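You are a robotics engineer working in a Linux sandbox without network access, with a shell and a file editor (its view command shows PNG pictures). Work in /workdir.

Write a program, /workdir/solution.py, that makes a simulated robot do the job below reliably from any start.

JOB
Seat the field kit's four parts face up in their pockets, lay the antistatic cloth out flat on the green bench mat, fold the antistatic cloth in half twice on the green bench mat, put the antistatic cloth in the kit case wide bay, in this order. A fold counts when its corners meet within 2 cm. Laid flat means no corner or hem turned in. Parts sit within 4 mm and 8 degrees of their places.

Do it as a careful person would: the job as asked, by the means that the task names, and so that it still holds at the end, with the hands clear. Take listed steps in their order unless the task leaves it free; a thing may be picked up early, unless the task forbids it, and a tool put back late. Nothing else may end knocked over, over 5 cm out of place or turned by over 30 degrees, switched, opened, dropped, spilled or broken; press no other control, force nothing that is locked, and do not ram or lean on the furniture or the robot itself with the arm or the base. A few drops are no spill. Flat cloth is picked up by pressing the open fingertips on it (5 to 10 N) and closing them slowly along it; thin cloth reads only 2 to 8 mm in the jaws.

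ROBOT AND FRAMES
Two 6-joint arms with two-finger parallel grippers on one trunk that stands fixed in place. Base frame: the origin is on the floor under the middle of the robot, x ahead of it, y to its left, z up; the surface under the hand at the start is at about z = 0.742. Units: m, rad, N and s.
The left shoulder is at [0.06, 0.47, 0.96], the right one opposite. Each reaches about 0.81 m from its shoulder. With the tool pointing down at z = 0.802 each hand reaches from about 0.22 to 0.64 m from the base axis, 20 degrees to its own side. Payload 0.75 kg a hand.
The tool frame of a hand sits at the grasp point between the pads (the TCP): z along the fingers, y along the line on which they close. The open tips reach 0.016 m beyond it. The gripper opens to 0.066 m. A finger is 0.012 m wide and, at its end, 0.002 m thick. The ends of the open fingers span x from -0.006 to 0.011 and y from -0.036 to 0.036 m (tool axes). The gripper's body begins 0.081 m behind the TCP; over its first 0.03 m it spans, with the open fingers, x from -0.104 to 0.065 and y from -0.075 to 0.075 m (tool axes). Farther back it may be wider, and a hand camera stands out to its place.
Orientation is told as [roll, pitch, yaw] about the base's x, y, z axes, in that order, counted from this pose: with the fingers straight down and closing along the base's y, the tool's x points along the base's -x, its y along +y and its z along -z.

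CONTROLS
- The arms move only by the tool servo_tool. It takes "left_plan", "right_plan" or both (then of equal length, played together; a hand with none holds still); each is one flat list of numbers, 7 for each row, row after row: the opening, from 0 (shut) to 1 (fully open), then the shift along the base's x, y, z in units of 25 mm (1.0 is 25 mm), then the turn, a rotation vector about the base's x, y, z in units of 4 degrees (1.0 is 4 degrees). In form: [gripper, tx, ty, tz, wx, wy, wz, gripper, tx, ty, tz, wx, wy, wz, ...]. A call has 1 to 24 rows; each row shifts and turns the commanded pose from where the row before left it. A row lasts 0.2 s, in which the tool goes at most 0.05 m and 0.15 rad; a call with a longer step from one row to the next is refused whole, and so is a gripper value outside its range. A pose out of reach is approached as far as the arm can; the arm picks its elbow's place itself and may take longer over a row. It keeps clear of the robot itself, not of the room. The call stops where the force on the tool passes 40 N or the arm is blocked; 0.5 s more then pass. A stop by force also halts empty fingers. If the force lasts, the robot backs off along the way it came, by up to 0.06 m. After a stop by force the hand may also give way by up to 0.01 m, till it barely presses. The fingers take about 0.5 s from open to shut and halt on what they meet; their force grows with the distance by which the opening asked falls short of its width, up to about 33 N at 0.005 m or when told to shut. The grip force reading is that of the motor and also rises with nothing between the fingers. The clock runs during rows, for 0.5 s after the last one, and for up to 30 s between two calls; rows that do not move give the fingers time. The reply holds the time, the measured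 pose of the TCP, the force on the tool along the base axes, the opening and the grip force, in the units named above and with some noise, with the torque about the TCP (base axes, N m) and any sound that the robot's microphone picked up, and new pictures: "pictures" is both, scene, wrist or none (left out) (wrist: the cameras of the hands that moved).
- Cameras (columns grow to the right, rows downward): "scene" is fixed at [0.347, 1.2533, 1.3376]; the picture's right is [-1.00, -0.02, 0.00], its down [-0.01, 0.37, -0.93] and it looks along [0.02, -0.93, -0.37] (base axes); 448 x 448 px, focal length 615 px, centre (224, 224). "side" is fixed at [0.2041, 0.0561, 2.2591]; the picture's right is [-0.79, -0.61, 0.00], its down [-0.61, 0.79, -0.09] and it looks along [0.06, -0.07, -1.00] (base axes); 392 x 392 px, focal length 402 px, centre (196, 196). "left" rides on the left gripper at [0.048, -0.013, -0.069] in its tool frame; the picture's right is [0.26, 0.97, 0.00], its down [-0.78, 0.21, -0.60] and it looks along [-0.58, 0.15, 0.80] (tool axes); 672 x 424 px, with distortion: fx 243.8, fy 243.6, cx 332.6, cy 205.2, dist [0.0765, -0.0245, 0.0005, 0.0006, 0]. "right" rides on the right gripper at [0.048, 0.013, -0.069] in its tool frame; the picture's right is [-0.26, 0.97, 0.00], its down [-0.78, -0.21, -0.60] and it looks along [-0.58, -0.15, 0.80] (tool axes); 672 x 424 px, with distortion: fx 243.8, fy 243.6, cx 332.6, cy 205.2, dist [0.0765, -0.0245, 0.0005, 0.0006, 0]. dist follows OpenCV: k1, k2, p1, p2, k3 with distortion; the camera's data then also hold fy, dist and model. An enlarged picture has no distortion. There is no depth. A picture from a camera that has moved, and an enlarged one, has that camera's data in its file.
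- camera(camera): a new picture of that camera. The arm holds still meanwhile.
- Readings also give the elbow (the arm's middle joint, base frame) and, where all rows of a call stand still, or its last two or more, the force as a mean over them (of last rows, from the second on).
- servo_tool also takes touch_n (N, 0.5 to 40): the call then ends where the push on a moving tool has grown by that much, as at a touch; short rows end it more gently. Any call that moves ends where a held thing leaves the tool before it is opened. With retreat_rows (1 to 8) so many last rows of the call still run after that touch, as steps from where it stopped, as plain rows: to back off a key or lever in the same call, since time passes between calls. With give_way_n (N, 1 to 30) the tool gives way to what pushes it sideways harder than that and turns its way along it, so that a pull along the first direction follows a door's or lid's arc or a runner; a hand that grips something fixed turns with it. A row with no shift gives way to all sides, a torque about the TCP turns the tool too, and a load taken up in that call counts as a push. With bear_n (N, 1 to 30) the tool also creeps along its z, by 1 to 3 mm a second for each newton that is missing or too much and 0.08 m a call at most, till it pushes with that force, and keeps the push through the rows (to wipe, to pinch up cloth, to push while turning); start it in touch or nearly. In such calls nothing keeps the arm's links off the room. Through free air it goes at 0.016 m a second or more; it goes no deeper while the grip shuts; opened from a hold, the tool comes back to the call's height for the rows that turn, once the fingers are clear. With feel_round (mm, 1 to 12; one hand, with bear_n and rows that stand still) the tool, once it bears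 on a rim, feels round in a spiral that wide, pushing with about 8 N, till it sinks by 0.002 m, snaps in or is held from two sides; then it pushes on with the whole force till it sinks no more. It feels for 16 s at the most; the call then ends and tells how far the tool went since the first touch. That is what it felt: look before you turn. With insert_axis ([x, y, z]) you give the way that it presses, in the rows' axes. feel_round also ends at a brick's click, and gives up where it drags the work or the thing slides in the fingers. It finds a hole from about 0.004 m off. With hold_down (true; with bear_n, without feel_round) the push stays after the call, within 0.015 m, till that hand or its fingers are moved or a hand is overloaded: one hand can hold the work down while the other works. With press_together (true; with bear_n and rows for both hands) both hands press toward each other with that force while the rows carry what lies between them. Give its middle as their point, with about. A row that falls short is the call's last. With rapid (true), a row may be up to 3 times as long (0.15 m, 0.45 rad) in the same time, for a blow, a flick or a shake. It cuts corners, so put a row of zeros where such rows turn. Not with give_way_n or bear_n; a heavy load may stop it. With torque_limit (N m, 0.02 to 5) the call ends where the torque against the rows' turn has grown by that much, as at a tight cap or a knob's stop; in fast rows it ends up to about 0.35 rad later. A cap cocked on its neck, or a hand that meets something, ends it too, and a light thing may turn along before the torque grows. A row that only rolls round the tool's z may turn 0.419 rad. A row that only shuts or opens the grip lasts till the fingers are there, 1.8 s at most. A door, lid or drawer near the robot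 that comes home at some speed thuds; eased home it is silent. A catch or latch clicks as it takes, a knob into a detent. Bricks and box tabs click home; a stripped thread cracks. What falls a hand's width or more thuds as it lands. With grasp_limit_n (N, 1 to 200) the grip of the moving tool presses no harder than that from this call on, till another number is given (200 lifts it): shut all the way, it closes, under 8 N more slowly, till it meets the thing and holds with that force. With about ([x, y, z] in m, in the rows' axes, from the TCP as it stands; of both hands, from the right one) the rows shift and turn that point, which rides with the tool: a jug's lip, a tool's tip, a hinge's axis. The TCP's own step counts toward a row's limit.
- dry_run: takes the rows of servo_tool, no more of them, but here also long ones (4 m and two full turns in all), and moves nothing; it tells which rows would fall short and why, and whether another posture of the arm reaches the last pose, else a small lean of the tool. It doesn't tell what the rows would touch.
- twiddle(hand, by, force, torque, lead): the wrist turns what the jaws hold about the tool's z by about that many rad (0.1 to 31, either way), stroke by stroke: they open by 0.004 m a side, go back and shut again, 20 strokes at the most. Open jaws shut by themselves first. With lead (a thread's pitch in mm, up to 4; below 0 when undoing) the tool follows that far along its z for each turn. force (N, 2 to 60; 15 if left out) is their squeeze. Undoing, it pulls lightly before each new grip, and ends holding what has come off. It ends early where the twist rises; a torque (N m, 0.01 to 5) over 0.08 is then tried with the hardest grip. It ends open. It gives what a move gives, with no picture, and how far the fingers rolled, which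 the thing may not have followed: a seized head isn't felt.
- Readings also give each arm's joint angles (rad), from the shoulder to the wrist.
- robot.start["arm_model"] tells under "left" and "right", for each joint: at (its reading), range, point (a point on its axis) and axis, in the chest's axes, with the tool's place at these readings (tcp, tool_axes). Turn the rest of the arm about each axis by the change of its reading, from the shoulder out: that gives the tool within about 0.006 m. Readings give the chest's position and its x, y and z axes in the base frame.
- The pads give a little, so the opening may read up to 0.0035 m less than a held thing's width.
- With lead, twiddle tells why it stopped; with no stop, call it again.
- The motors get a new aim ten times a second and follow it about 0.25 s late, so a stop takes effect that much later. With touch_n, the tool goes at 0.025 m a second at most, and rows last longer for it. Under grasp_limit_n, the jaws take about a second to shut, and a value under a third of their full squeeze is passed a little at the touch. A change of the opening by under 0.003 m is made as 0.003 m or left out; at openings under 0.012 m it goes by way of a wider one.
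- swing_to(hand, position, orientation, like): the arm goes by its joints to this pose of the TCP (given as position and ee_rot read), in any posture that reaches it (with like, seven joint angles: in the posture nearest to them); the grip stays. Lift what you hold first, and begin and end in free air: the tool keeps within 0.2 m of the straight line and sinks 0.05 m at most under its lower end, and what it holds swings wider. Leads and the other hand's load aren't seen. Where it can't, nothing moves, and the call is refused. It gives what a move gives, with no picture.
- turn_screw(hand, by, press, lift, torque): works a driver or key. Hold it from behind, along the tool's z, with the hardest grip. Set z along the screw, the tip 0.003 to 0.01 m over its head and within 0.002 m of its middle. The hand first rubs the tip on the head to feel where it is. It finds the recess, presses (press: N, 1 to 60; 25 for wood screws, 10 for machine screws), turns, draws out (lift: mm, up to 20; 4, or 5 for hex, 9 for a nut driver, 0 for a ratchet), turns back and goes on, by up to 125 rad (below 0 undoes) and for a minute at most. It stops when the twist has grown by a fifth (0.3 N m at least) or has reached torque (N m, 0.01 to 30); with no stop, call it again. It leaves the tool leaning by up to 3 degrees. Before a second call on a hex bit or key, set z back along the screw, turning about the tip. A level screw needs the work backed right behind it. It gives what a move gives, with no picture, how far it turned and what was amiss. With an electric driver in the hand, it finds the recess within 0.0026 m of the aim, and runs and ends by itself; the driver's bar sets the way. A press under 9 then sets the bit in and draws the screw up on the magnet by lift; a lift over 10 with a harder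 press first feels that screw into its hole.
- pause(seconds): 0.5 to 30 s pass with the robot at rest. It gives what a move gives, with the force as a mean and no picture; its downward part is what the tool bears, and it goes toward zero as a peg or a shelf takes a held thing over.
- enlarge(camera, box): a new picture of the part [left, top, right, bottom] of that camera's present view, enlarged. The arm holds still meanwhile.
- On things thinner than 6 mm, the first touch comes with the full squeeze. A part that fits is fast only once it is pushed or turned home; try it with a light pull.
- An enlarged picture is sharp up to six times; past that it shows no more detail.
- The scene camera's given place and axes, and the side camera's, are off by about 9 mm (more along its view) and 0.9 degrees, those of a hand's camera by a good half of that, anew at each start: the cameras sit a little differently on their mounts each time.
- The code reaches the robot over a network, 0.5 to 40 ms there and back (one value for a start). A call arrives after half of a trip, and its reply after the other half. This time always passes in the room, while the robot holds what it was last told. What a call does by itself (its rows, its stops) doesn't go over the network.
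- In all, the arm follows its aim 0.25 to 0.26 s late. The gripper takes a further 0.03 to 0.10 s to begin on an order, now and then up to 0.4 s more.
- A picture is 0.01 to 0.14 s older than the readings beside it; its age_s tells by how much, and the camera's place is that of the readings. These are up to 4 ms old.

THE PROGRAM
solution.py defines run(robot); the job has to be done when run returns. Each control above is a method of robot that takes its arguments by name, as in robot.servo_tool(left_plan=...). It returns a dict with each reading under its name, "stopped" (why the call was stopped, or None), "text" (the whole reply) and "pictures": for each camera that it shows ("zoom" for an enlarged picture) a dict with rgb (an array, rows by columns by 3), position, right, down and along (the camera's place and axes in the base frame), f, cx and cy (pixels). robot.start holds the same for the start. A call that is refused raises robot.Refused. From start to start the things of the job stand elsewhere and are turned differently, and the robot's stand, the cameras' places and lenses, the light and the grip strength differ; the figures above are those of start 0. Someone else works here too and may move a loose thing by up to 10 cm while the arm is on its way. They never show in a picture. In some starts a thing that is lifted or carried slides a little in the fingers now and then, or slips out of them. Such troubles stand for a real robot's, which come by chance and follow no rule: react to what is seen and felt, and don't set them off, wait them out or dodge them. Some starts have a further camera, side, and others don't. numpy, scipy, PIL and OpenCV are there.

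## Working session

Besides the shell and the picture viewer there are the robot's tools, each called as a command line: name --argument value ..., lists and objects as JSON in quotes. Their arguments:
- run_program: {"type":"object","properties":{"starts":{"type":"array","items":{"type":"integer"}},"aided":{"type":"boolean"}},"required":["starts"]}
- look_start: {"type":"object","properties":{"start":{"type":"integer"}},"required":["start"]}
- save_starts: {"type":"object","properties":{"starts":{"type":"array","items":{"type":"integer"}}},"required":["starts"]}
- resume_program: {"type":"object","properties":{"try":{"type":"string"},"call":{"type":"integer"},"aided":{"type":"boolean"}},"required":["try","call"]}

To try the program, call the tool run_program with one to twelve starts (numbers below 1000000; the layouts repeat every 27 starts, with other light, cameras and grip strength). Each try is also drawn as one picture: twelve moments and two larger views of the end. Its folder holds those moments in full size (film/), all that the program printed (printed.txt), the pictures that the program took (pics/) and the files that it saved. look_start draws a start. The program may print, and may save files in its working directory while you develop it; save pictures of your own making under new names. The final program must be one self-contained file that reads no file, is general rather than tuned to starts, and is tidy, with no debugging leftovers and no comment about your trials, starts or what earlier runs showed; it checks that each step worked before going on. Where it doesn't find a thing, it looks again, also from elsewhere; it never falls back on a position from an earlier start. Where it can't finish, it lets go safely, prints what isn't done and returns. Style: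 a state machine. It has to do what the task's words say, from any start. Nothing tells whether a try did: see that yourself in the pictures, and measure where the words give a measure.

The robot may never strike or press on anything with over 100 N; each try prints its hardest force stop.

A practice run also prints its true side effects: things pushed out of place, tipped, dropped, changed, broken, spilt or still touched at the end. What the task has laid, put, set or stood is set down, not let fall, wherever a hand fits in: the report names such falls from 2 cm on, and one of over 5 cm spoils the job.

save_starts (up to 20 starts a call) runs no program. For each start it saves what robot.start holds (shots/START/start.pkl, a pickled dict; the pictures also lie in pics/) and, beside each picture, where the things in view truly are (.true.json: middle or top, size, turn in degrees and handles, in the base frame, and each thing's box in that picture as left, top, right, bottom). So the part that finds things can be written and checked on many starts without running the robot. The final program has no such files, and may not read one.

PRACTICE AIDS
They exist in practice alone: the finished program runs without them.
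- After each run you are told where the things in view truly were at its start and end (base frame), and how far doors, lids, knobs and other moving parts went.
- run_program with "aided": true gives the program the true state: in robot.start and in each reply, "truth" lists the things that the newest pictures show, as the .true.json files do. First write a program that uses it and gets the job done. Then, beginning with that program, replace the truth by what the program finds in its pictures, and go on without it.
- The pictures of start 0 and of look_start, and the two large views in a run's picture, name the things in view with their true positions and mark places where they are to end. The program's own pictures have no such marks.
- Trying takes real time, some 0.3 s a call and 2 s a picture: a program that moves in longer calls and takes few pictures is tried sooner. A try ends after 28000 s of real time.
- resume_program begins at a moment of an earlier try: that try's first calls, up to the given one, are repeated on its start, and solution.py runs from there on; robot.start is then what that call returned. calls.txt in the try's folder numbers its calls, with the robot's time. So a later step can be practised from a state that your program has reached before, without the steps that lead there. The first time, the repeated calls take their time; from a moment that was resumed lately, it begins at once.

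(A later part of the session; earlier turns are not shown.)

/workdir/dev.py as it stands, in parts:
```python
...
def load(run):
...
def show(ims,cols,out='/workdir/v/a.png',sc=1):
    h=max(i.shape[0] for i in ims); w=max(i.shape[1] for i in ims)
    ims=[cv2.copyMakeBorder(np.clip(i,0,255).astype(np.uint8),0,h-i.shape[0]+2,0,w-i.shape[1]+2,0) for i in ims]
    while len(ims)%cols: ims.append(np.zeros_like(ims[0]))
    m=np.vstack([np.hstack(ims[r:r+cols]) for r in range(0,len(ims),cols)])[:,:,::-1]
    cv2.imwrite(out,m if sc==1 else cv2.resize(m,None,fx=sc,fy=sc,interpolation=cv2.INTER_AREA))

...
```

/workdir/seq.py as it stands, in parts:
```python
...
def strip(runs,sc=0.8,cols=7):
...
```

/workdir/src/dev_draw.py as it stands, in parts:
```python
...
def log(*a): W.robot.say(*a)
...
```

```bash
cd /workdir; cat src/dev_log.py; cat sy.py; cat z2.py; cat z3.py; cat lg.sh; ls runs | tail -14; python sy.py 088 52 53 54 55 58 60 61 62 70
```

```text
import pickle, time
class Logged:
    def __init__(s,robot):
        s.robot=robot; s.start=robot.start; s.Refused=robot.Refused; s.log=[('start',{},robot.start,None)]; s.truth={}; s.f=open('log.txt','w'); s.upd(robot.start); s.t=0; s.t0=time.time()
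    def upd(s,r):
        for t in r.get('truth',[]) or []: s.truth[t['name']]=t
    def __getattr__(s,name):
        def f(**kw):
            r=getattr(s.robot,name)(**kw); s.upd(r); s.t=r.get('time',s.t)
            s.log.append((name,kw,r,None))
            if r['stopped'] and 'as much as was asked' not in r['stopped']: s.say('STOP',r['stopped'][:200])
            return r
        return f
    def say(s,*a):
        with np.printoptions(precision=4,suppress=True,linewidth=200): print(len(s.log)-1,'t%.0f'%s.t,*[round(x,4) if isinstance(x,float) else x for x in a],file=s.f,flush=True)
    def save(s,extra=None):
        s.say('real',time.time()-s.t0)
        out=[]
        for n,kw,r,_ in s.log:
            r=dict(r); r['pictures']={c:dict(p,rgb=cv2.imencode('.jpg',p['rgb'],[1,97,cv2.IMWRITE_JPEG_SAMPLING_FACTOR,cv2.IMWRITE_JPEG_SAMPLING_FACTOR_444])[1]) for c,p in (r.get('pictures') or {}).items()}; out.append((n,kw,r))
        pickle.dump((out,extra),open('log.pkl','wb'))
import sys,re,numpy as np
# sy.py RUN starts: crease pinches: track, gap, drift of RT and RB towards the crease (relative to LB)
def Ks(l):
    m=re.search(r'\[\[.*?\]\]',l); return np.array(eval(m.group(0))) if m else None
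for st in sys.argv[2:]:
    out=[]; last=None
    for l in open('runs/%s_start%s/log.txt'%(sys.argv[1],st)):
        w=l.split()
        if len(w)<3: continue
        if w[2]=='SEEN': flat=Ks(l)
        if w[2]=='held':
            near=np.argsort(flat[:,0]); order=[max(near[2:],key=lambda i:flat[i,1]),max(near[:2],key=lambda i:flat[i,1]),min(near[:2],key=lambda i:flat[i,1]),min(near[2:],key=lambda i:flat[i,1])]
        if w[2]=='slid': track=l[l.rindex('['):].strip().replace(' ',''); depth=l[:l.rindex('[')].split()[-1][:6]
        if w[2]=='P': gap=w[8]; tilt=w[7]
        if w[2]=='RES' and w[3] in('F2','BR','ST'):
            k=Ks(l)[order][:,:2]; c=np.array(eval(l[l.index(']]')+2:l.rindex(']]')+2])); m=c.mean(0)
            i=np.argmin(np.linalg.norm(c-k[0],axis=1)); up=c[(i+1)%4]-c[i]; up=up/np.linalg.norm(up); ac=np.array([-up[1],up[0]])
            r=np.array([[(q-k[0])@up,(q-k[0])@ac] for q in k[1:]])
            if w[3]!='F2': out.append('%s %s d%s t%s g%s RT%+d RB%+d (x %+d %+d)'%(w[3],track,depth,tilt,gap,*(r-last)[1:,0],*(r-last)[1:,1]))
            last=r
    print(st,' | '.join(out))
from dev import *
import re
# z2.py COLS WIDTH SEL RUN... : chosen enlargements (SEL = comma list of indices among enlargements / 'T' = right picture after take)
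ims=[]; w=int(sys.argv[2])
for sel in sys.argv[3].split(','):
  for run in sys.argv[4:]:
    L,extra=pickle.load(open('runs/%s/log.pkl'%run,'rb'))
    if sel=='T':
        t=int(re.search(r'(\d+) t\d+ taken',open('runs/%s/log.txt'%run).read()).group(1)); r=[r for n,kw,r in L[:t+1] if n=='camera' and kw['camera']=='right'][-1]
        im=cv2.imdecode(r['pictures']['right']['rgb'],1)[110:290,200:477][::-1,::-1]
    else:
        n,kw,r=[x for x in L if x[0]=='enlarge' and (sel!='L' or x[1]['camera']=='left')][int(sel.replace('L','0'))]
        im=cv2.imdecode(r['pictures']['zoom']['rgb'],1); im=im[im.shape[0]//7:-im.shape[0]//5] if kw['camera']=='scene' else im[::-1,::-1]
    ims.append(cv2.resize(np.float32(im),(w,int(w*0.65)),interpolation=cv2.INTER_AREA))
show(ims,int(sys.argv[1]))
from dev import *
import re
# z3.py COLS WIDTH TAG RUN... : first enlargement after 'RES TAG'
ims=[]; w=int(sys.argv[2])
for tag in sys.argv[3].split(','):
  for run in sys.argv[4:]:
    L,extra=pickle.load(open('runs/%s/log.pkl'%run,'rb'))
    m=re.search(r'(\d+) t\d+ RES '+tag,open('runs/%s/log.txt'%run).read())
    if not m: continue
    n,kw,r=[x for x in L[int(m.group(1)):] if x[0]=='enlarge'][0]
    im=cv2.imdecode(r['pictures']['zoom']['rgb'],1)[::-1,::-1]
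    ims.append(cv2.resize(np.float32(im),(w,int(w*0.65)),interpolation=cv2.INTER_AREA))
show(ims,int(sys.argv[1]))
# usage: lg.sh RUN_start [grep]
grep -E "${2:-.}" runs/$1/log.txt | python -c "
import sys,re
for l in sys.stdin: print(re.sub(r' +',' ',re.sub(r'(\d+\.\d)\d+(?![\d]*e)',lambda m:m.group(0)[:5] if m.group(0).startswith('0.') else m.group(1),l.rstrip())).replace('[ ','[').replace(' ]',']').replace(', ',',')[:${3:-170}])"
086_start4
087_start4
088_start52
088_start53
088_start54
088_start55
088_start56
088_start57
088_start58
088_start59
088_start60
088_start61
088_start62
088_start70
52 BR [6,7,12,17,22,25] d0.0306 t0.05 g0.004 RT+2 RB+2 (x +3 +2) | ST [7,7,9,13,16,19] d0.0331 t0.50 g0.0053 RT-17 RB-19 (x +1 +2)
53 BR [10,12,15,16,22,28] d0.0323 t0.05 g0.0089 RT-4 RB+0 (x -2 -3)
54 BR [10,13,15,20,25,32] d0.0332 t0.05 g0.005 RT+14 RB+17 (x +3 +1) | ST [6,10,15,19,25,28] d0.0324 t0.30 g0.006 RT-4 RB-11 (x -2 -1)
55 BR [10,11,14,23,26,29] d0.0333 t0.05 g0.0033 RT-2 RB-2 (x +0 -1) | ST [5,7,11,14,18,21] d0.032 t0.30 g0.0074 RT+5 RB+11 (x +1 -1)
58 BR [9,12,14,19,28,30] d0.0321 t0.05 g0.0034 RT+6 RB+3 (x +7 +7) | ST [6,7,10,12,21,29] d0.0323 t0.40 g0.0083 RT+0 RB+0 (x +8 +6)
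60 BR [8,12,13,15,18,25] d0.0319 t0.05 g0.0039 RT+0 RB-1 (x +5 +1)
61 BR [8,10,13,14,18,21] d0.0325 t0.05 g0.003 RT+5 RB+3 (x +0 +0) | ST [5,8,12,15,19,25] d0.0319 t0.30 g0.0034 RT-15 RB-18 (x +4 +7)
62 BR [7,10,12,17,18,24] d0.0314 t0.05 g0.0099 RT+2 RB+0 (x +2 +1) | ST [6,8,12,21,29,31] d0.0314 t0.35 g0.0035 RT-41 RB-39 (x -9 +2)
70 BR [9,12,14,19,21,26] d0.0319 t0.05 g0.0087 RT+0 RB-3 (x -3 -8)
```

```bash
cd /workdir; for s in 52 54 55 58 61 62; do echo == $s; tail -1 runs/088_start$s/printed.txt | cut -c1-220; done; for s in 53 60 70; do echo == $s; tail -2 runs/088_start$s/printed.txt | cut -c1-220; done; cat sx.py
```

```text
== 52
774 h2 d4 k4 h9 b9 h8 b9 F1:[6, 16] E:[13, 15] F2:12/14 BR:15/17 q14,-1:15 SQ:13/14 q0,0:13 q0,0:10 ST:9/12 q0,0:9
== 54
511 h2 d4 k5 h9 F1:[29, 30] E:[5, 7] F2:7/7 BR:22/23 q22,-2:22 SQ:12/12 q0,0:12 q4,0:8 ST:11/12 q9,-3:11
== 55
671 h2 d3 k4 h4 s5 h9 b9 F1:[14, 29] E:[9, 9] F2:8/8 BR:9/10 q3,0:9 q5,0:11 ST:13/13 q9,-4:13
== 58
592 h2 d4 k6 h9 b9 F1:[4, 22] E:[6, 22] F2:15/17 BR:11/14 q14,-1:11 SQ:28/30 q0,0:28 q5,0:24 ST:13/14 q7,0:13
== 61
773 h2 d3 k6 h8 h9 b9 h9 b9 F1:[11, 16] E:[13, 14] F2:6/9 BR:8/11 q11,-7:8 SQ:17/18 q5,0:17 q5,0:18 ST:17/18 q5,0:17
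== 62
742 h2 d3 d6 h8 h9 b9 h9 F1:[26, 30] E:[5, 30] F2:19/22 BR:19/23 q15,2:19 SQ:28/34 q12,2:28 SQ:45/48 q4,0:45 q5,0:46 ST:51/54 q9,3:51
== 53
not done: laying the cloth flat, folding it once, folding it again, stowing it
693 h2 d3 k4 d4 k4 d3 k6 h9 b9 F1:[3, 6] E:[3, 5] F2:5/12 BR:8/16
== 60
not done: laying the cloth flat, folding it once, folding it again, stowing it
714 h2 d3 k2 d4 h9 b8 h9 b9 F1:[20, 26] E:[8, 11] F2:8/10 BR:9/9
== 70
not done: laying the cloth flat, folding it once, folding it again, stowing it
497 h2 d3 k6 h9 F1:[26, 29] E:[6, 9] F2:9/11 BR:7/10
import sys,re,numpy as np
# sx.py RUN starts: corners (LT, RT, RB relative to LB) from fold 2 on
def Ks(l):
    m=re.search(r'\[\[.*?\]\]',l); return np.array(eval(m.group(0))) if m else None
for st in sys.argv[2:]:
    out=[]
    for l in open('runs/%s_start%s/log.txt'%(sys.argv[1],st)):
        w=l.split()
        if len(w)<3: continue
        if w[2]=='SEEN': flat=Ks(l)
        if w[2]=='held':
            near=np.argsort(flat[:,0]); order=[max(near[2:],key=lambda i:flat[i,1]),max(near[:2],key=lambda i:flat[i,1]),min(near[:2],key=lambda i:flat[i,1]),min(near[2:],key=lambda i:flat[i,1])]; out=[]
        if w[2] in('stow','round') or w[2:4] in(['RES','F2'],['RES','BR'],['RES','ST']):
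            k=Ks(l)[order]; out.append((w[3] if w[2]=='RES' else '')+' '.join('%d,%d'%tuple((q-k[0])[:2]) for q in k[1:]))
        if w[2]=='P' and out: out.append('P%s g%s'%(w[3][0],w[8]))
    print(st,' | '.join(out))
```

```bash
cd /workdir; python z3.py 5 300 F2,BR 088_start53 088_start60 088_start70 088_start62 088_start58
```

```text
(no output)
```

View /workdir/v/a.png

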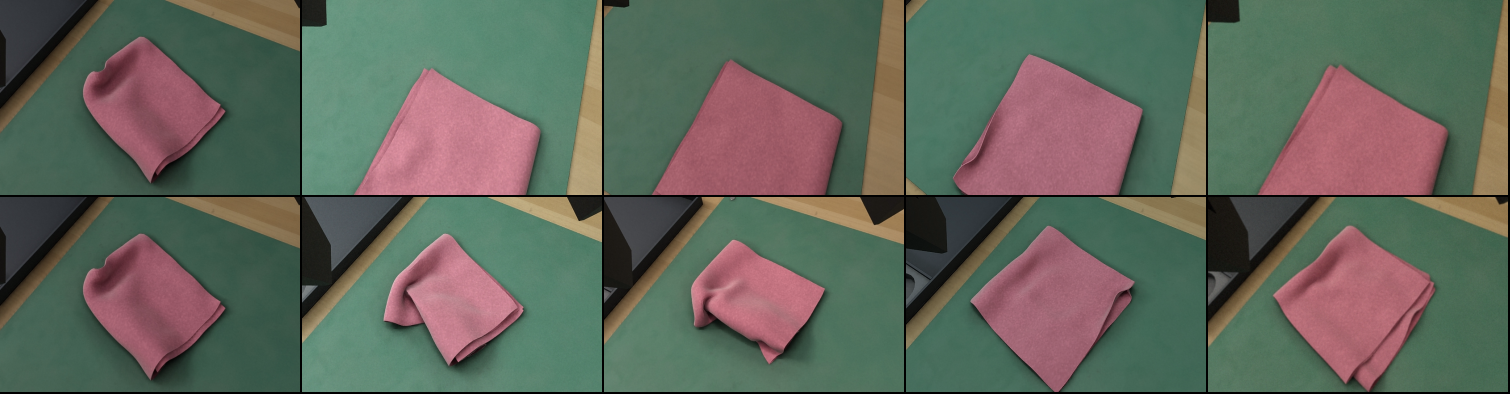

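```bash
cd /workdir; cat r4m.py; cat mkres.py; for s in 52 53 54 55 58 60 61 62 70; do echo $s; sh lg.sh 088_start$s 'RES F2|RES BR' 200; done
```

```text
def body(rig,mat):
    L,R=rig.arms; job=Job(W.robot); job.rig,job.mat=rig,mat; job.kit,job.spreader=Kit(rig,mat),Spreader(rig,mat); job.steps_done=4; job.pointing=-1.57; job.guess=np.array([0.41,-0.18]); tag('F2')
    job.calibrate=job.check_cloth; job.MOST_VISITS=dict(spread=0,unfold=0,stow=3); X.good=0.003; X.overs=[0.011]
    job.run(); W.hist+=[K()]
run=guarded(body,True)
from dev import *
import base64,zlib
D=[]
for name in sys.argv[1:]:
    L,rig,V,extra=load(name)
    st={k:v for k,v in L[0][2].items() if k not in('text','truth')}; st['pictures']={c:{k:(v.tolist() if hasattr(v,'tolist') else v) for k,v in p.items() if k!='rgb'} for c,p in st['pictures'].items()}
    keys=np.array([[r['time'],*r['left_position'],*r['right_position']] for n,kw,r in L if 'left_position' in r],np.float32)
    D.append((name,keys,st,extra['mat'],{a.name:(a.offsets,a.mount,a.gains,np.packbits(a.fingers).tobytes(),a.fingers.shape) for a in rig.arms},{k:v for k,v in extra.items() if k not in('left','right','mat')}))
    print(name,[(i,n[0]) for i,(n,kw,r) in enumerate(L)][-6:])
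open('res.py','w').write('''
def resumed(robot):
    import base64,zlib
    D=pickle.loads(zlib.decompress(base64.b64decode(%r)))
    r=robot.pause(seconds=0.5); key=np.array([r['time'],*r['left_position'],*r['right_position']])
    W.name,_,robot.start,m,A,W.more=min(D,key=lambda d:(abs(d[1]-key)@[0.001,1,1,1,1,1,1]).min()); rig=Rig(robot); log('resumed',W.name)
    for a in rig.arms:
        a.offsets,a.mount,a.gains,f,sh=A[a.name]; a.fingers=np.unpackbits(np.frombuffer(f,np.uint8))[:sh[0]*sh[1]].reshape(sh)>0
        a.read(r); a.opening=FULL_OPENING if a.gap>0.06 else (0 if a.gap<0.01 else a.gap)
    return rig,Mat(*m)
'''%base64.b64encode(zlib.compress(pickle.dumps(D))))
52
504 t618 RES F2 [[296,-100,1],[297,-112,9],[297,-109,8],[298,-100,3]] [[301,-95],[291,-265],[465,-273],[470,-100]] 0.248
548 t672 RES BR [[597,-131,1],[596,-116,9],[595,-119,9],[594,-130,3]] [[485,81],[428,-69],[598,-121],[641,53]] 0.238
53
508 t628 RES F2 [[302,-97,8],[300,-98,12],[301,-102,17],[302,-99,5]] [[292,-91],[281,-264],[453,-273],[461,-101]] 0.248
556 t686 RES BR [[578,-128,2],[582,-130,9],[584,-122,16],[579,-123,1]] [[500,83],[454,-82],[577,-123],[633,48]] 0.194
54
298 t360 RES F2 [[289,-96,2],[287,-97,1],[289,-101,7],[291,-94,6]] [[282,-91],[268,-263],[441,-272],[452,-100]] 0.249
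340 t413 RES BR [[583,-105,3],[585,-118,1],[586,-96,7],[580,-105,4]] [[455,87],[413,-73],[576,-111],[615,70]] 0.239
55
428 t538 RES F2 [[282,-102,8],[286,-103,1],[284,-100,2],[279,-99,3]] [[285,-92],[288,-266],[461,-263],[456,-90]] 0.25
477 t597 RES BR [[592,-102,7],[587,-97,1],[589,-102,2],[592,-105,3]] [[459,100],[424,-58],[595,-93],[628,84]] 0.245
58
353 t436 RES F2 [[305,-93,5],[300,-95,9],[301,-99,11],[308,-108,1]] [[297,-92],[287,-262],[460,-268],[470,-94]] 0.25
394 t487 RES BR [[596,-98,9],[594,-93,9],[593,-92,10],[594,-87,1]] [[462,91],[430,-82],[602,-102],[626,73]] 0.247
60
519 t653 RES F2 [[297,-101,12],[291,-95,6],[293,-95,8],[294,-96,9]] [[298,-93],[291,-264],[461,-266],[466,-95]] 0.243
565 t708 RES BR [[560,-103,10],[566,-109,6],[561,-111,8],[558,-105,8]] [[486,74],[468,-51],[566,-122],[625,63]] 0.17
61
502 t623 RES F2 [[295,-98,2],[292,-100,1],[293,-102,10],[296,-97,9]] [[298,-96],[294,-268],[465,-265],[469,-93]] 0.246
548 t678 RES BR [[578,-112,2],[581,-111,1],[581,-105,10],[577,-108,9]] [[458,92],[419,-70],[588,-106],[626,66]] 0.244
62
466 t558 RES F2 [[291,-98,4],[308,-90,16],[295,-87,21],[294,-99,2]] [[299,-89],[282,-257],[463,-261],[462,-87]] 0.248
509 t614 RES BR [[600,-86,4],[581,-90,15],[595,-96,22],[598,-85,2]] [[462,94],[428,-71],[600,-105],[628,70]] 0.247
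70
376 t436 RES F2 [[341,-96,2],[339,-92,7],[344,-94,8],[336,-97,1]] [[343,-90],[327,-263],[499,-275],[513,-104]] 0.248
422 t490 RES BR [[643,-112,2],[645,-115,7],[645,-117,8],[645,-110,1]] [[543,60],[536,-80],[647,-128],[675,69]] 0.177
```

```bash
cd /workdir; cat > sy2.py <<'E'
import sys,re,numpy as np
# sy2.py RUN starts: LT RT RB relative to LB in packet frame (up = towards crease 2), per stage
def Ks(l):
    m=re.search(r'\[\[.*?\]\]',l); return np.array(eval(m.group(0))) if m else None
for st in sys.argv[2:]:
    out=[]
    for l in open('runs/%s_start%s/log.txt'%(sys.argv[1],st)):
        w=l.split()
        if len(w)<3: continue
        if w[2]=='SEEN': flat=Ks(l)
        if w[2]=='held':
            near=np.argsort(flat[:,0]); order=[max(near[2:],key=lambda i:flat[i,1]),max(near[:2],key=lambda i:flat[i,1]),min(near[:2],key=lambda i:flat[i,1]),min(near[2:],key=lambda i:flat[i,1])]
        if w[2]=='slid': track=l[l.rindex('['):].strip().replace(' ','').split(',')[-1][:-1]
        if w[2]=='P': gap=w[8]
        if w[2]=='corner' and out: out[-1]+=' q'+','.join('%d'%float(x) for x in re.search(r'\[(.*?)\]',l).group(1).split())
        if w[2]=='RES' and w[3] in('F2','BR','ST','SQ'):
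            k=Ks(l)[order][:,:2]; c=np.array(eval(l[l.index(']]')+2:l.rindex(']]')+2])); m=c.mean(0)
            i=np.argmin(np.linalg.norm(c-k[0],axis=1)); up=c[(i+1)%4]-c[i]; up=up/np.linalg.norm(up); ac=np.array([-up[1],up[0]])
            r=np.array([[(q-k[0])@up,(q-k[0])@ac] for q in k[1:]])
            out.append('%s%s %s'%(w[3],'(s%s g%.0f)'%(track,float(gap)*1e3) if w[3] in('BR','ST') else '',' '.join('%d,%d'%tuple(x) for x in r)))
    print(st,' | '.join(out))
E
python sy2.py 088 52 53 54 55 58 60 61 62 70; ls runs | grep ^084 | sed 's/.*start//' | xargs python sy2.py 084
```

```text
52 F2 0,1 8,1 11,1 | BR(s25 g4) 0,3 11,4 14,4 q14,-1 | SQ -6,5 -10,5 -12,2 q0,0 q0,0 | ST(s19 g5) -2,3 -6,6 -5,6 q1,0
53 F2 -1,0 0,-2 3,0 | BR(s28 g9) -5,0 -5,-5 2,-4
54 F2 -1,1 -3,3 3,2 | BR(s32 g5) 12,4 11,7 21,3 q22,-2 | SQ 0,6 -6,9 -4,7 q0,0 q4,0 | ST(s28 g6) 10,3 6,5 9,2 q9,-3
55 F2 -3,-1 -4,-6 -1,-3 | BR(s29 g3) -4,-2 -6,-6 -3,-5 q3,0 q5,0 | ST(s21 g7) -3,-1 -1,-5 7,-6 q9,-4
58 F2 -14,-3 -12,-8 -8,-7 | BR(s30 g3) -10,-3 -5,0 -5,0 q14,-1 | SQ -22,-4 -27,-3 -27,-6 q0,0 q5,0 | ST(s29 g8) -9,9 -5,8 -4,7 q7,0
60 F2 0,1 0,3 5,6 | BR(s25 g4) -3,4 1,8 3,7
61 F2 -2,2 -3,3 1,1 | BR(s21 g3) -1,2 2,4 5,1 q11,-7 | SQ -11,10 -10,12 -8,11 q5,0 q5,0 | ST(s25 g3) -15,7 -13,9 -12,9 q5,0
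62 F2 0,-3 -10,13 -12,0 | BR(s24 g10) 0,-2 -7,15 -11,1 q15,2 | SQ -13,0 -25,12 -28,0 q12,2 | SQ -16,0 -40,4 -44,4 q4,0 q5,0 | ST(s31 g4) -19,2 -48,6 -50,3 q9,3
70 F2 -1,4 -5,2 -3,7 | BR(s26 g9) -2,1 -4,0 -6,0
40 F2 -4,2 3,-5 8,-7 | BR(s18 g4) -3,3 6,-3 11,-4 | ST(s24 g6) -1,0 28,0 36,-3
41 F2 2,2 0,9 13,0 | BR(s15 g8) 1,3 6,6 25,1 | ST(s19 g4) 3,1 11,5 27,5
42 F2 9,18 -5,7 3,1 | BR(s18 g3) 13,20 -2,9 9,8 | ST(s14 g3) 10,20 -5,11 9,24
43 F2 1,1 -2,-5 0,1 | BR(s16 g3) 0,0 -4,-5 5,-3 | ST(s14 g8) 0,0 -3,-4 17,-13
44 F2 -3,1 0,2 5,2 | BR(s19 g4) -2,0 3,2 8,2 | ST(s35 g4) -3,1 4,0 6,2
45 F2 3,0 2,3 5,5 | BR(s19 g8) 1,0 2,3 9,2 | ST(s16 g9) 0,1 0,4 14,-2
46 F2 -3,6 -3,2 1,4 | BR(s14 g3) -4,5 -4,0 6,2
47 F2 1,-3 -3,-1 3,6 | BR(s18 g9) 0,-2 -5,0 6,6 | ST(s16 g9) -1,0 -5,1 19,4
48 F2 3,-7 -7,3 -5,3 | BR(s19 g3) 2,-7 -6,3 11,-9 | ST(s17 g8) -1,-3 -7,4 15,-13
49 F2 -4,10 0,0 0,6 | BR(s14 g9) -2,11 -1,0 4,6 | F2 11,2 -3,13 9,3 | BR(s17 g3) 9,3 -1,14 18,6 | ST(s11 g2) 7,2 -1,15 31,0
50 F2 -3,8 0,-1 1,3 | BR(s19 g4) -1,9 2,1 14,4 | ST(s17 g3) 1,7 7,5 15,5
51 F2 0,1 1,6 7,6 | BR(s15 g9) 0,0 -1,5 9,8 | ST(s17 g3) -3,1 -6,8 9,14
```

```bash
cd /workdir; cat > z4.py <<'E'
from dev import *
import re
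# z4.py COLS W RUN:idx ... : the close-up before the idx-th 'corner' log line, rectified with true corners drawn
ims=[]; w=int(sys.argv[2])
for spec in sys.argv[3:]:
    run,idx=spec.split(':')
    L,extra=pickle.load(open('runs/%s/log.pkl'%run,'rb'))
    l=[l for l in open('runs/%s/log.txt'%run) if l.split()[2:3]==['corner']][int(idx)]
    n,kw,r=[x for x in L[:int(l.split()[0])+1] if x[0]=='enlarge'][-1]
    im=cv2.imdecode(r['pictures']['zoom']['rgb'],1)[::-1,::-1]
    im=cv2.resize(np.float32(im),(w,int(w*im.shape[0]/im.shape[1])),interpolation=cv2.INTER_AREA)
    ims.append(im); print(spec,l[:200].strip())
h=min(i.shape[0] for i in ims); show([i[:h] for i in ims],int(sys.argv[1]))
E
python z4.py 3 500 088_start52:0 088_start54:0 088_start58:0 088_start61:0 088_start62:0 088_start62:1; for s in 52 54 58 61 62; do sh lg.sh 088_start$s ' rub right' 200 | tail -2; done
```

```text
088_start52:0 555 t677 corner [14.  -1.5] [ 0.5975 -0.1196] [0.2395 0.9709] [ 0.4195 -0.1115  1.0001] [[597, -131, 1], [596, -116, 9], [595, -119, 9], [594, -130, 3]]
088_start54:0 347 t417 corner [22.5 -2.5] [ 0.5747 -0.112 ] [0.2134 0.977 ] [ 0.3976 -0.1051  1.0009] [[583, -105, 3], [585, -118, 1], [586, -96, 7], [580, -105, 4]]
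088_start58:0 401 t491 corner [14. -1.] [ 0.598  -0.1036] [0.1337 0.991 ] [ 0.4277 -0.1121  1.    ] [[596, -98, 9], [594, -93, 9], [593, -92, 10], [594, -87, 1]]
088_start61:0 555 t682 corner [11. -7.] [ 0.5814 -0.1071] [0.2178 0.976 ] [ 0.4125 -0.1002  0.9992] [[578, -112, 2], [581, -111, 1], [581, -105, 10], [577, -108, 9]]
088_start62:0 516 t618 corner [15.6  2.1] [ 0.6031 -0.1066] [0.1624 0.9867] [ 0.4241 -0.1081  1.0006] [[600, -86, 4], [581, -90, 15], [595, -96, 22], [598, -85, 2]]
088_start62:1 546 t646 corner [12.5  2.1] [ 0.599  -0.1226] [0.2087 0.978 ] [ 0.42   -0.1197  1.0051] [[596, -98, 1], [581, -107, 13], [593, -113, 19], [598, -85, 1]]
404 t500 rub right [-1.6 10.7] [-1.3 10.9 0.] [-2.1 17.8 0.] [1.9 1.9 -13.9]
570 t693 rub right [-2.8 -11.6] [-4.7 -10.0 0.] [5.3 -48.3 0.] [2.4 1.6 -14.3]
238 t288 rub right [-21.4 -2.1] [-21.3 -2.1 0.] [-33.4 -2.6 0.] [2.0 1.5 -13.9]
361 t433 rub right [-4.8 -19.9] [-7.6 -18.6 0.] [3.8 -55.5 0.] [1.2 1.4 -15.5]
274 t344 rub right [-4.8 1.0] [-4.4 1.3 0.] [-19.9 4.1 0.] [1.2 -0.574 -13.2]
417 t509 rub right [-1.6 -11.8] [-3.7 -11.2 0.] [10.0 -52.6 0.] [6.3 2.3 -13.9]
394 t507 rub right [10. 0.031] [9.4 2.2 0.] [16.0 -4.6 0.] [1.5 0.713 -14.2]
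565 t693 rub right [-6.8 -7.6] [-7.0 -5.7 0.] [-14.6 -20.2 0.] [1.0 1.8 -14.8]
532 t634 rub right [-2.1 -13.4] [-4.6 -11.7 -0.] [4.7 -55.0 0.] [2.6 5.3 -12.0]
560 t662 rub right [-2.0 -10.2] [-4.6 -9.0 -0.] [7.6 -41.4 0.] [1.2 2.6 -12.6]
```

View /workdir/v/a.png

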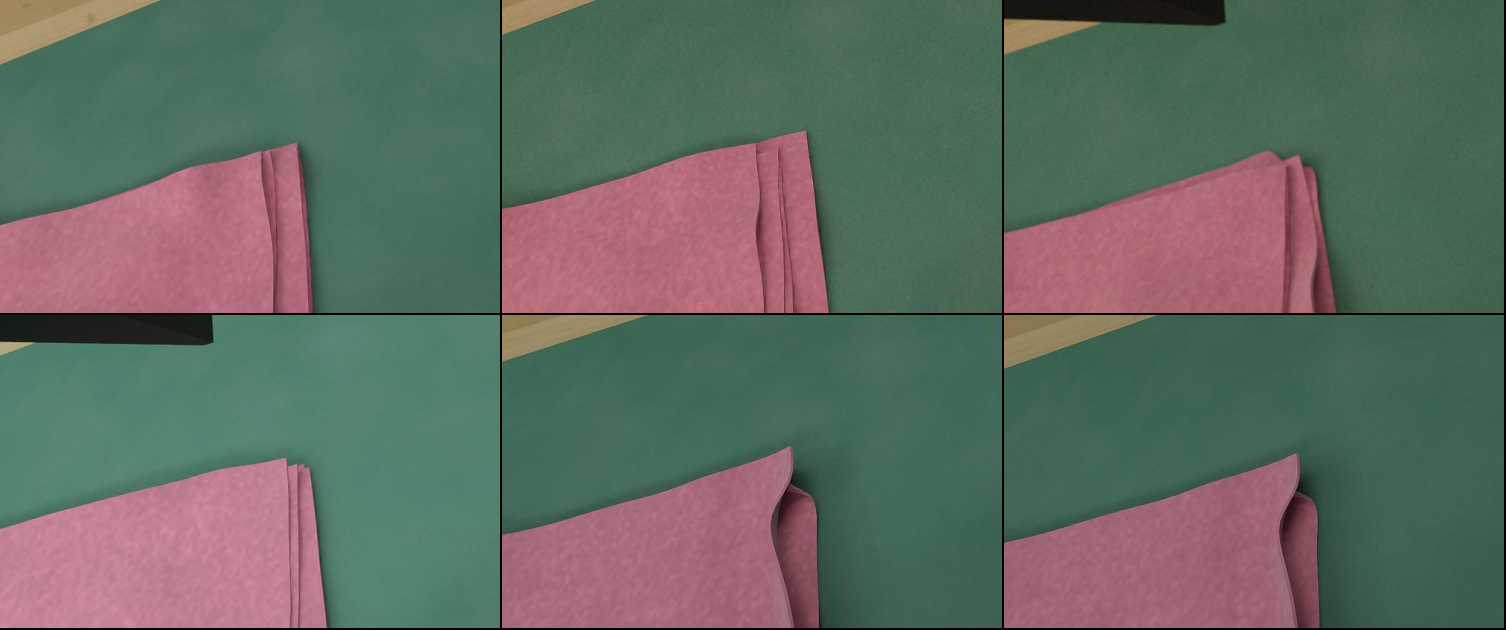

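```bash
cd /workdir; cat > t_.py <<'E'
from dev import *
for run,c in (('088_start58',417),('088_start52',570),('088_start61',565)):
    L,extra=pickle.load(open('runs/%s/log.pkl'%run,'rb'))
    print(run); p0=None
    for i in range(c-13,c+2):
        n,kw,r=L[i]
        if 'right_position' not in r: continue
        p=np.array(r['right_position'])*1e3; p0=p if p0 is None else p0
        rows=np.array(kw.get('right_plan',[0]*7)).reshape(-1,7)
        k=[t['own_corners'] for t in r.get('truth',[]) if t['name']=='antistatic cloth']
        print(i,kw.get('bear_n',''),(rows[:,1:4].sum(0)*25).round(1),p.round(1),np.round(r['right_force'],0),np.round(r['right_ee_rot'],2))
E
python t_.py
```

```text
088_start58
404  [ -3.1   0.8 -15.3] [566.8 -53.3 764.2] [-5. -4.  5.] [-0.1  -0.36  0.8 ]
405 4 [0. 0. 0.] [570.9 -49.9 762.6] [-19. -16.   9.] [-0.1  -0.37  0.8 ]
406 4 [-0.8 -5.9  0. ] [570.  -50.1 762.3] [15. 14.  5.] [-0.1  -0.38  0.81]
407 4 [-0.5 -6.   0. ] [569.5 -50.2 762.3] [15. 14.  6.] [-0.1  -0.39  0.82]
408 4 [-0.5 -6.   0. ] [569.3 -50.3 762.3] [14. 14.  8.] [-0.1  -0.4   0.83]
409 4 [-0.5 -6.   0. ] [567.8 -52.1 762.2] [14. 16.  7.] [-0.1  -0.4   0.83]
410 4 [ 0.2 -6.   0. ] [566.8 -53.4 762.3] [13. 15.  8.] [-0.1  -0.41  0.84]
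411 4 [ 0.8 -5.9  0. ] [565.4 -55.9 762.4] [14. 17.  9.] [-0.1  -0.41  0.84]
412 4 [ 1.9 -4.6  0. ] [565.6 -56.7 762.2] [13. 17.  9.] [-0.1  -0.41  0.85]
413 4 [ 1.7 -4.   0. ] [565.3 -58.9 762.2] [ 4.  9. 11.] [-0.1  -0.41  0.85]
414 4 [ 1.9 -2.3  0. ] [565.3 -59.1 762.2] [11. 17.  9.] [-0.1  -0.41  0.85]
415 4 [ 2.  -2.1  0. ] [565.3 -59.3 762.2] [ 5. 11. 10.] [-0.1  -0.41  0.86]
416 4 [ 2. -2.  0.] [565.4 -59.7 762.1] [-2.  6. 11.] [-0.1  -0.41  0.86]
417 4 [ 1.9 -1.7  0. ] [565.7 -61.3 762.1] [-4.  6.  9.] [-0.1  -0.4   0.86]
418  [-7.9 23.5 39.2] [566.9 -75.2 763.7] [13. 10. -1.] [-0.09 -0.34  0.81]
088_start52
557  [4.1 7.6 3.1] [573.4 -86.8 773. ] [-18. -14.   3.] [-0.02 -0.3   0.62]
558  [ -4.8  -1.5 -16.2] [571.8 -86.9 761.8] [1. 1. 4.] [-0.02 -0.3   0.61]
559 4 [0. 0. 0.] [573.6 -85.3 759.8] [-4. -3.  8.] [-0.02 -0.3   0.6 ]
560 4 [-1.4 -5.8  0. ] [573.  -85.7 759.6] [16. 13.  6.] [-0.02 -0.31  0.61]
561 4 [-1.3 -5.9  0. ] [572.7 -85.8 759.4] [15. 13.  8.] [-0.02 -0.32  0.62]
562 4 [-1.2 -5.9  0. ] [570.9 -87.7 759.5] [17. 15.  7.] [-0.02 -0.33  0.62]
563 4 [-0.5 -6.   0. ] [570.6 -87.9 759.3] [16. 15.  9.] [-0.02 -0.34  0.63]
564 4 [-0.4 -6.   0. ] [568.6 -90.9 759.5] [15. 16.  8.] [-0.01 -0.34  0.64]
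565 4 [ 0.9 -4.7  0. ] [568.1 -91.6 759.5] [14. 16.  9.] [-0.01 -0.34  0.64]
566 4 [ 1.3 -4.2  0. ] [567.  -93.4 759.2] [15. 16.  9.] [-0.01 -0.34  0.65]
567 4 [ 2.1 -2.7  0. ] [567.1 -93.4 759.2] [ 8. 12.  9.] [-0.01 -0.34  0.65]
568 4 [ 2.  -2.7  0. ] [567.1 -93.6 759.2] [10. 15.  8.] [-0.01 -0.34  0.65]
569 4 [ 2.  -2.5  0. ] [567.4 -94.1 759.2] [ 3.  9. 10.] [-0.01 -0.34  0.66]
570 4 [ 1.8 -2.1  0. ] [567.7 -95.1 759.3] [ 3. 10. 10.] [-0.01 -0.34  0.66]
571  [-6.3 23.9 39.6] [ 565.2 -106.5  761.5] [ 2.  2. -7.] [-0.01 -0.26  0.62]
088_start61
552  [ 102.5   22.1 -209.2] [ 476.6 -140.7  947. ] [-10. -11.  -2.] [-0.08 -0.38 -0.19]
553  [0. 0. 0.] [ 477.4 -140.3  947.1] [-10. -11.  -0.] [-0.08 -0.38 -0.19]
556  [  80.3   61.3 -175.2] [557.3 -78.8 776.7] [3. 3. 4.] [ 0.01 -0.25  0.68]
557  [2.6 5.5 2.5] [558.5 -76.2 773.4] [-19. -16.   2.] [-0.   -0.25  0.7 ]
558  [3.7 2.8 9.4] [561.2 -75.1 775.4] [-2. -2. -0.] [-0.01 -0.26  0.7 ]
559  [ -5.1  -2.1 -22.8] [559.5 -74.6 765. ] [2. 0. 4.] [-0.   -0.26  0.7 ]
560 4 [0. 0. 0.] [560.9 -73.5 761.3] [-12. -10.   8.] [-0.   -0.27  0.69]
561 4 [-4.  -4.5  0. ] [559.8 -74.3 761.1] [18. 13.  5.] [-0.   -0.28  0.7 ]
562 4 [-3.9 -4.6  0. ] [558.1 -75.7 761.2] [18. 15.  6.] [-0.   -0.29  0.7 ]
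563 4 [-3.6 -4.6  0. ] [556.7 -76.4 760.9] [17. 14.  8.] [-0.01 -0.3   0.71]
564 4 [-2.6 -4.1  0. ] [554.2 -78.6 761. ] [17. 15.  8.] [-0.01 -0.31  0.71]
565 4 [-0.7 -2.4  0. ] [553.1 -79.7 760.9] [16. 15.  8.] [-0.   -0.31  0.71]
566  [ 5.3 10.1 40. ] [546.5 -84.3 762.9] [ 3.  2. -8.] [ 0.   -0.23  0.7 ]
```

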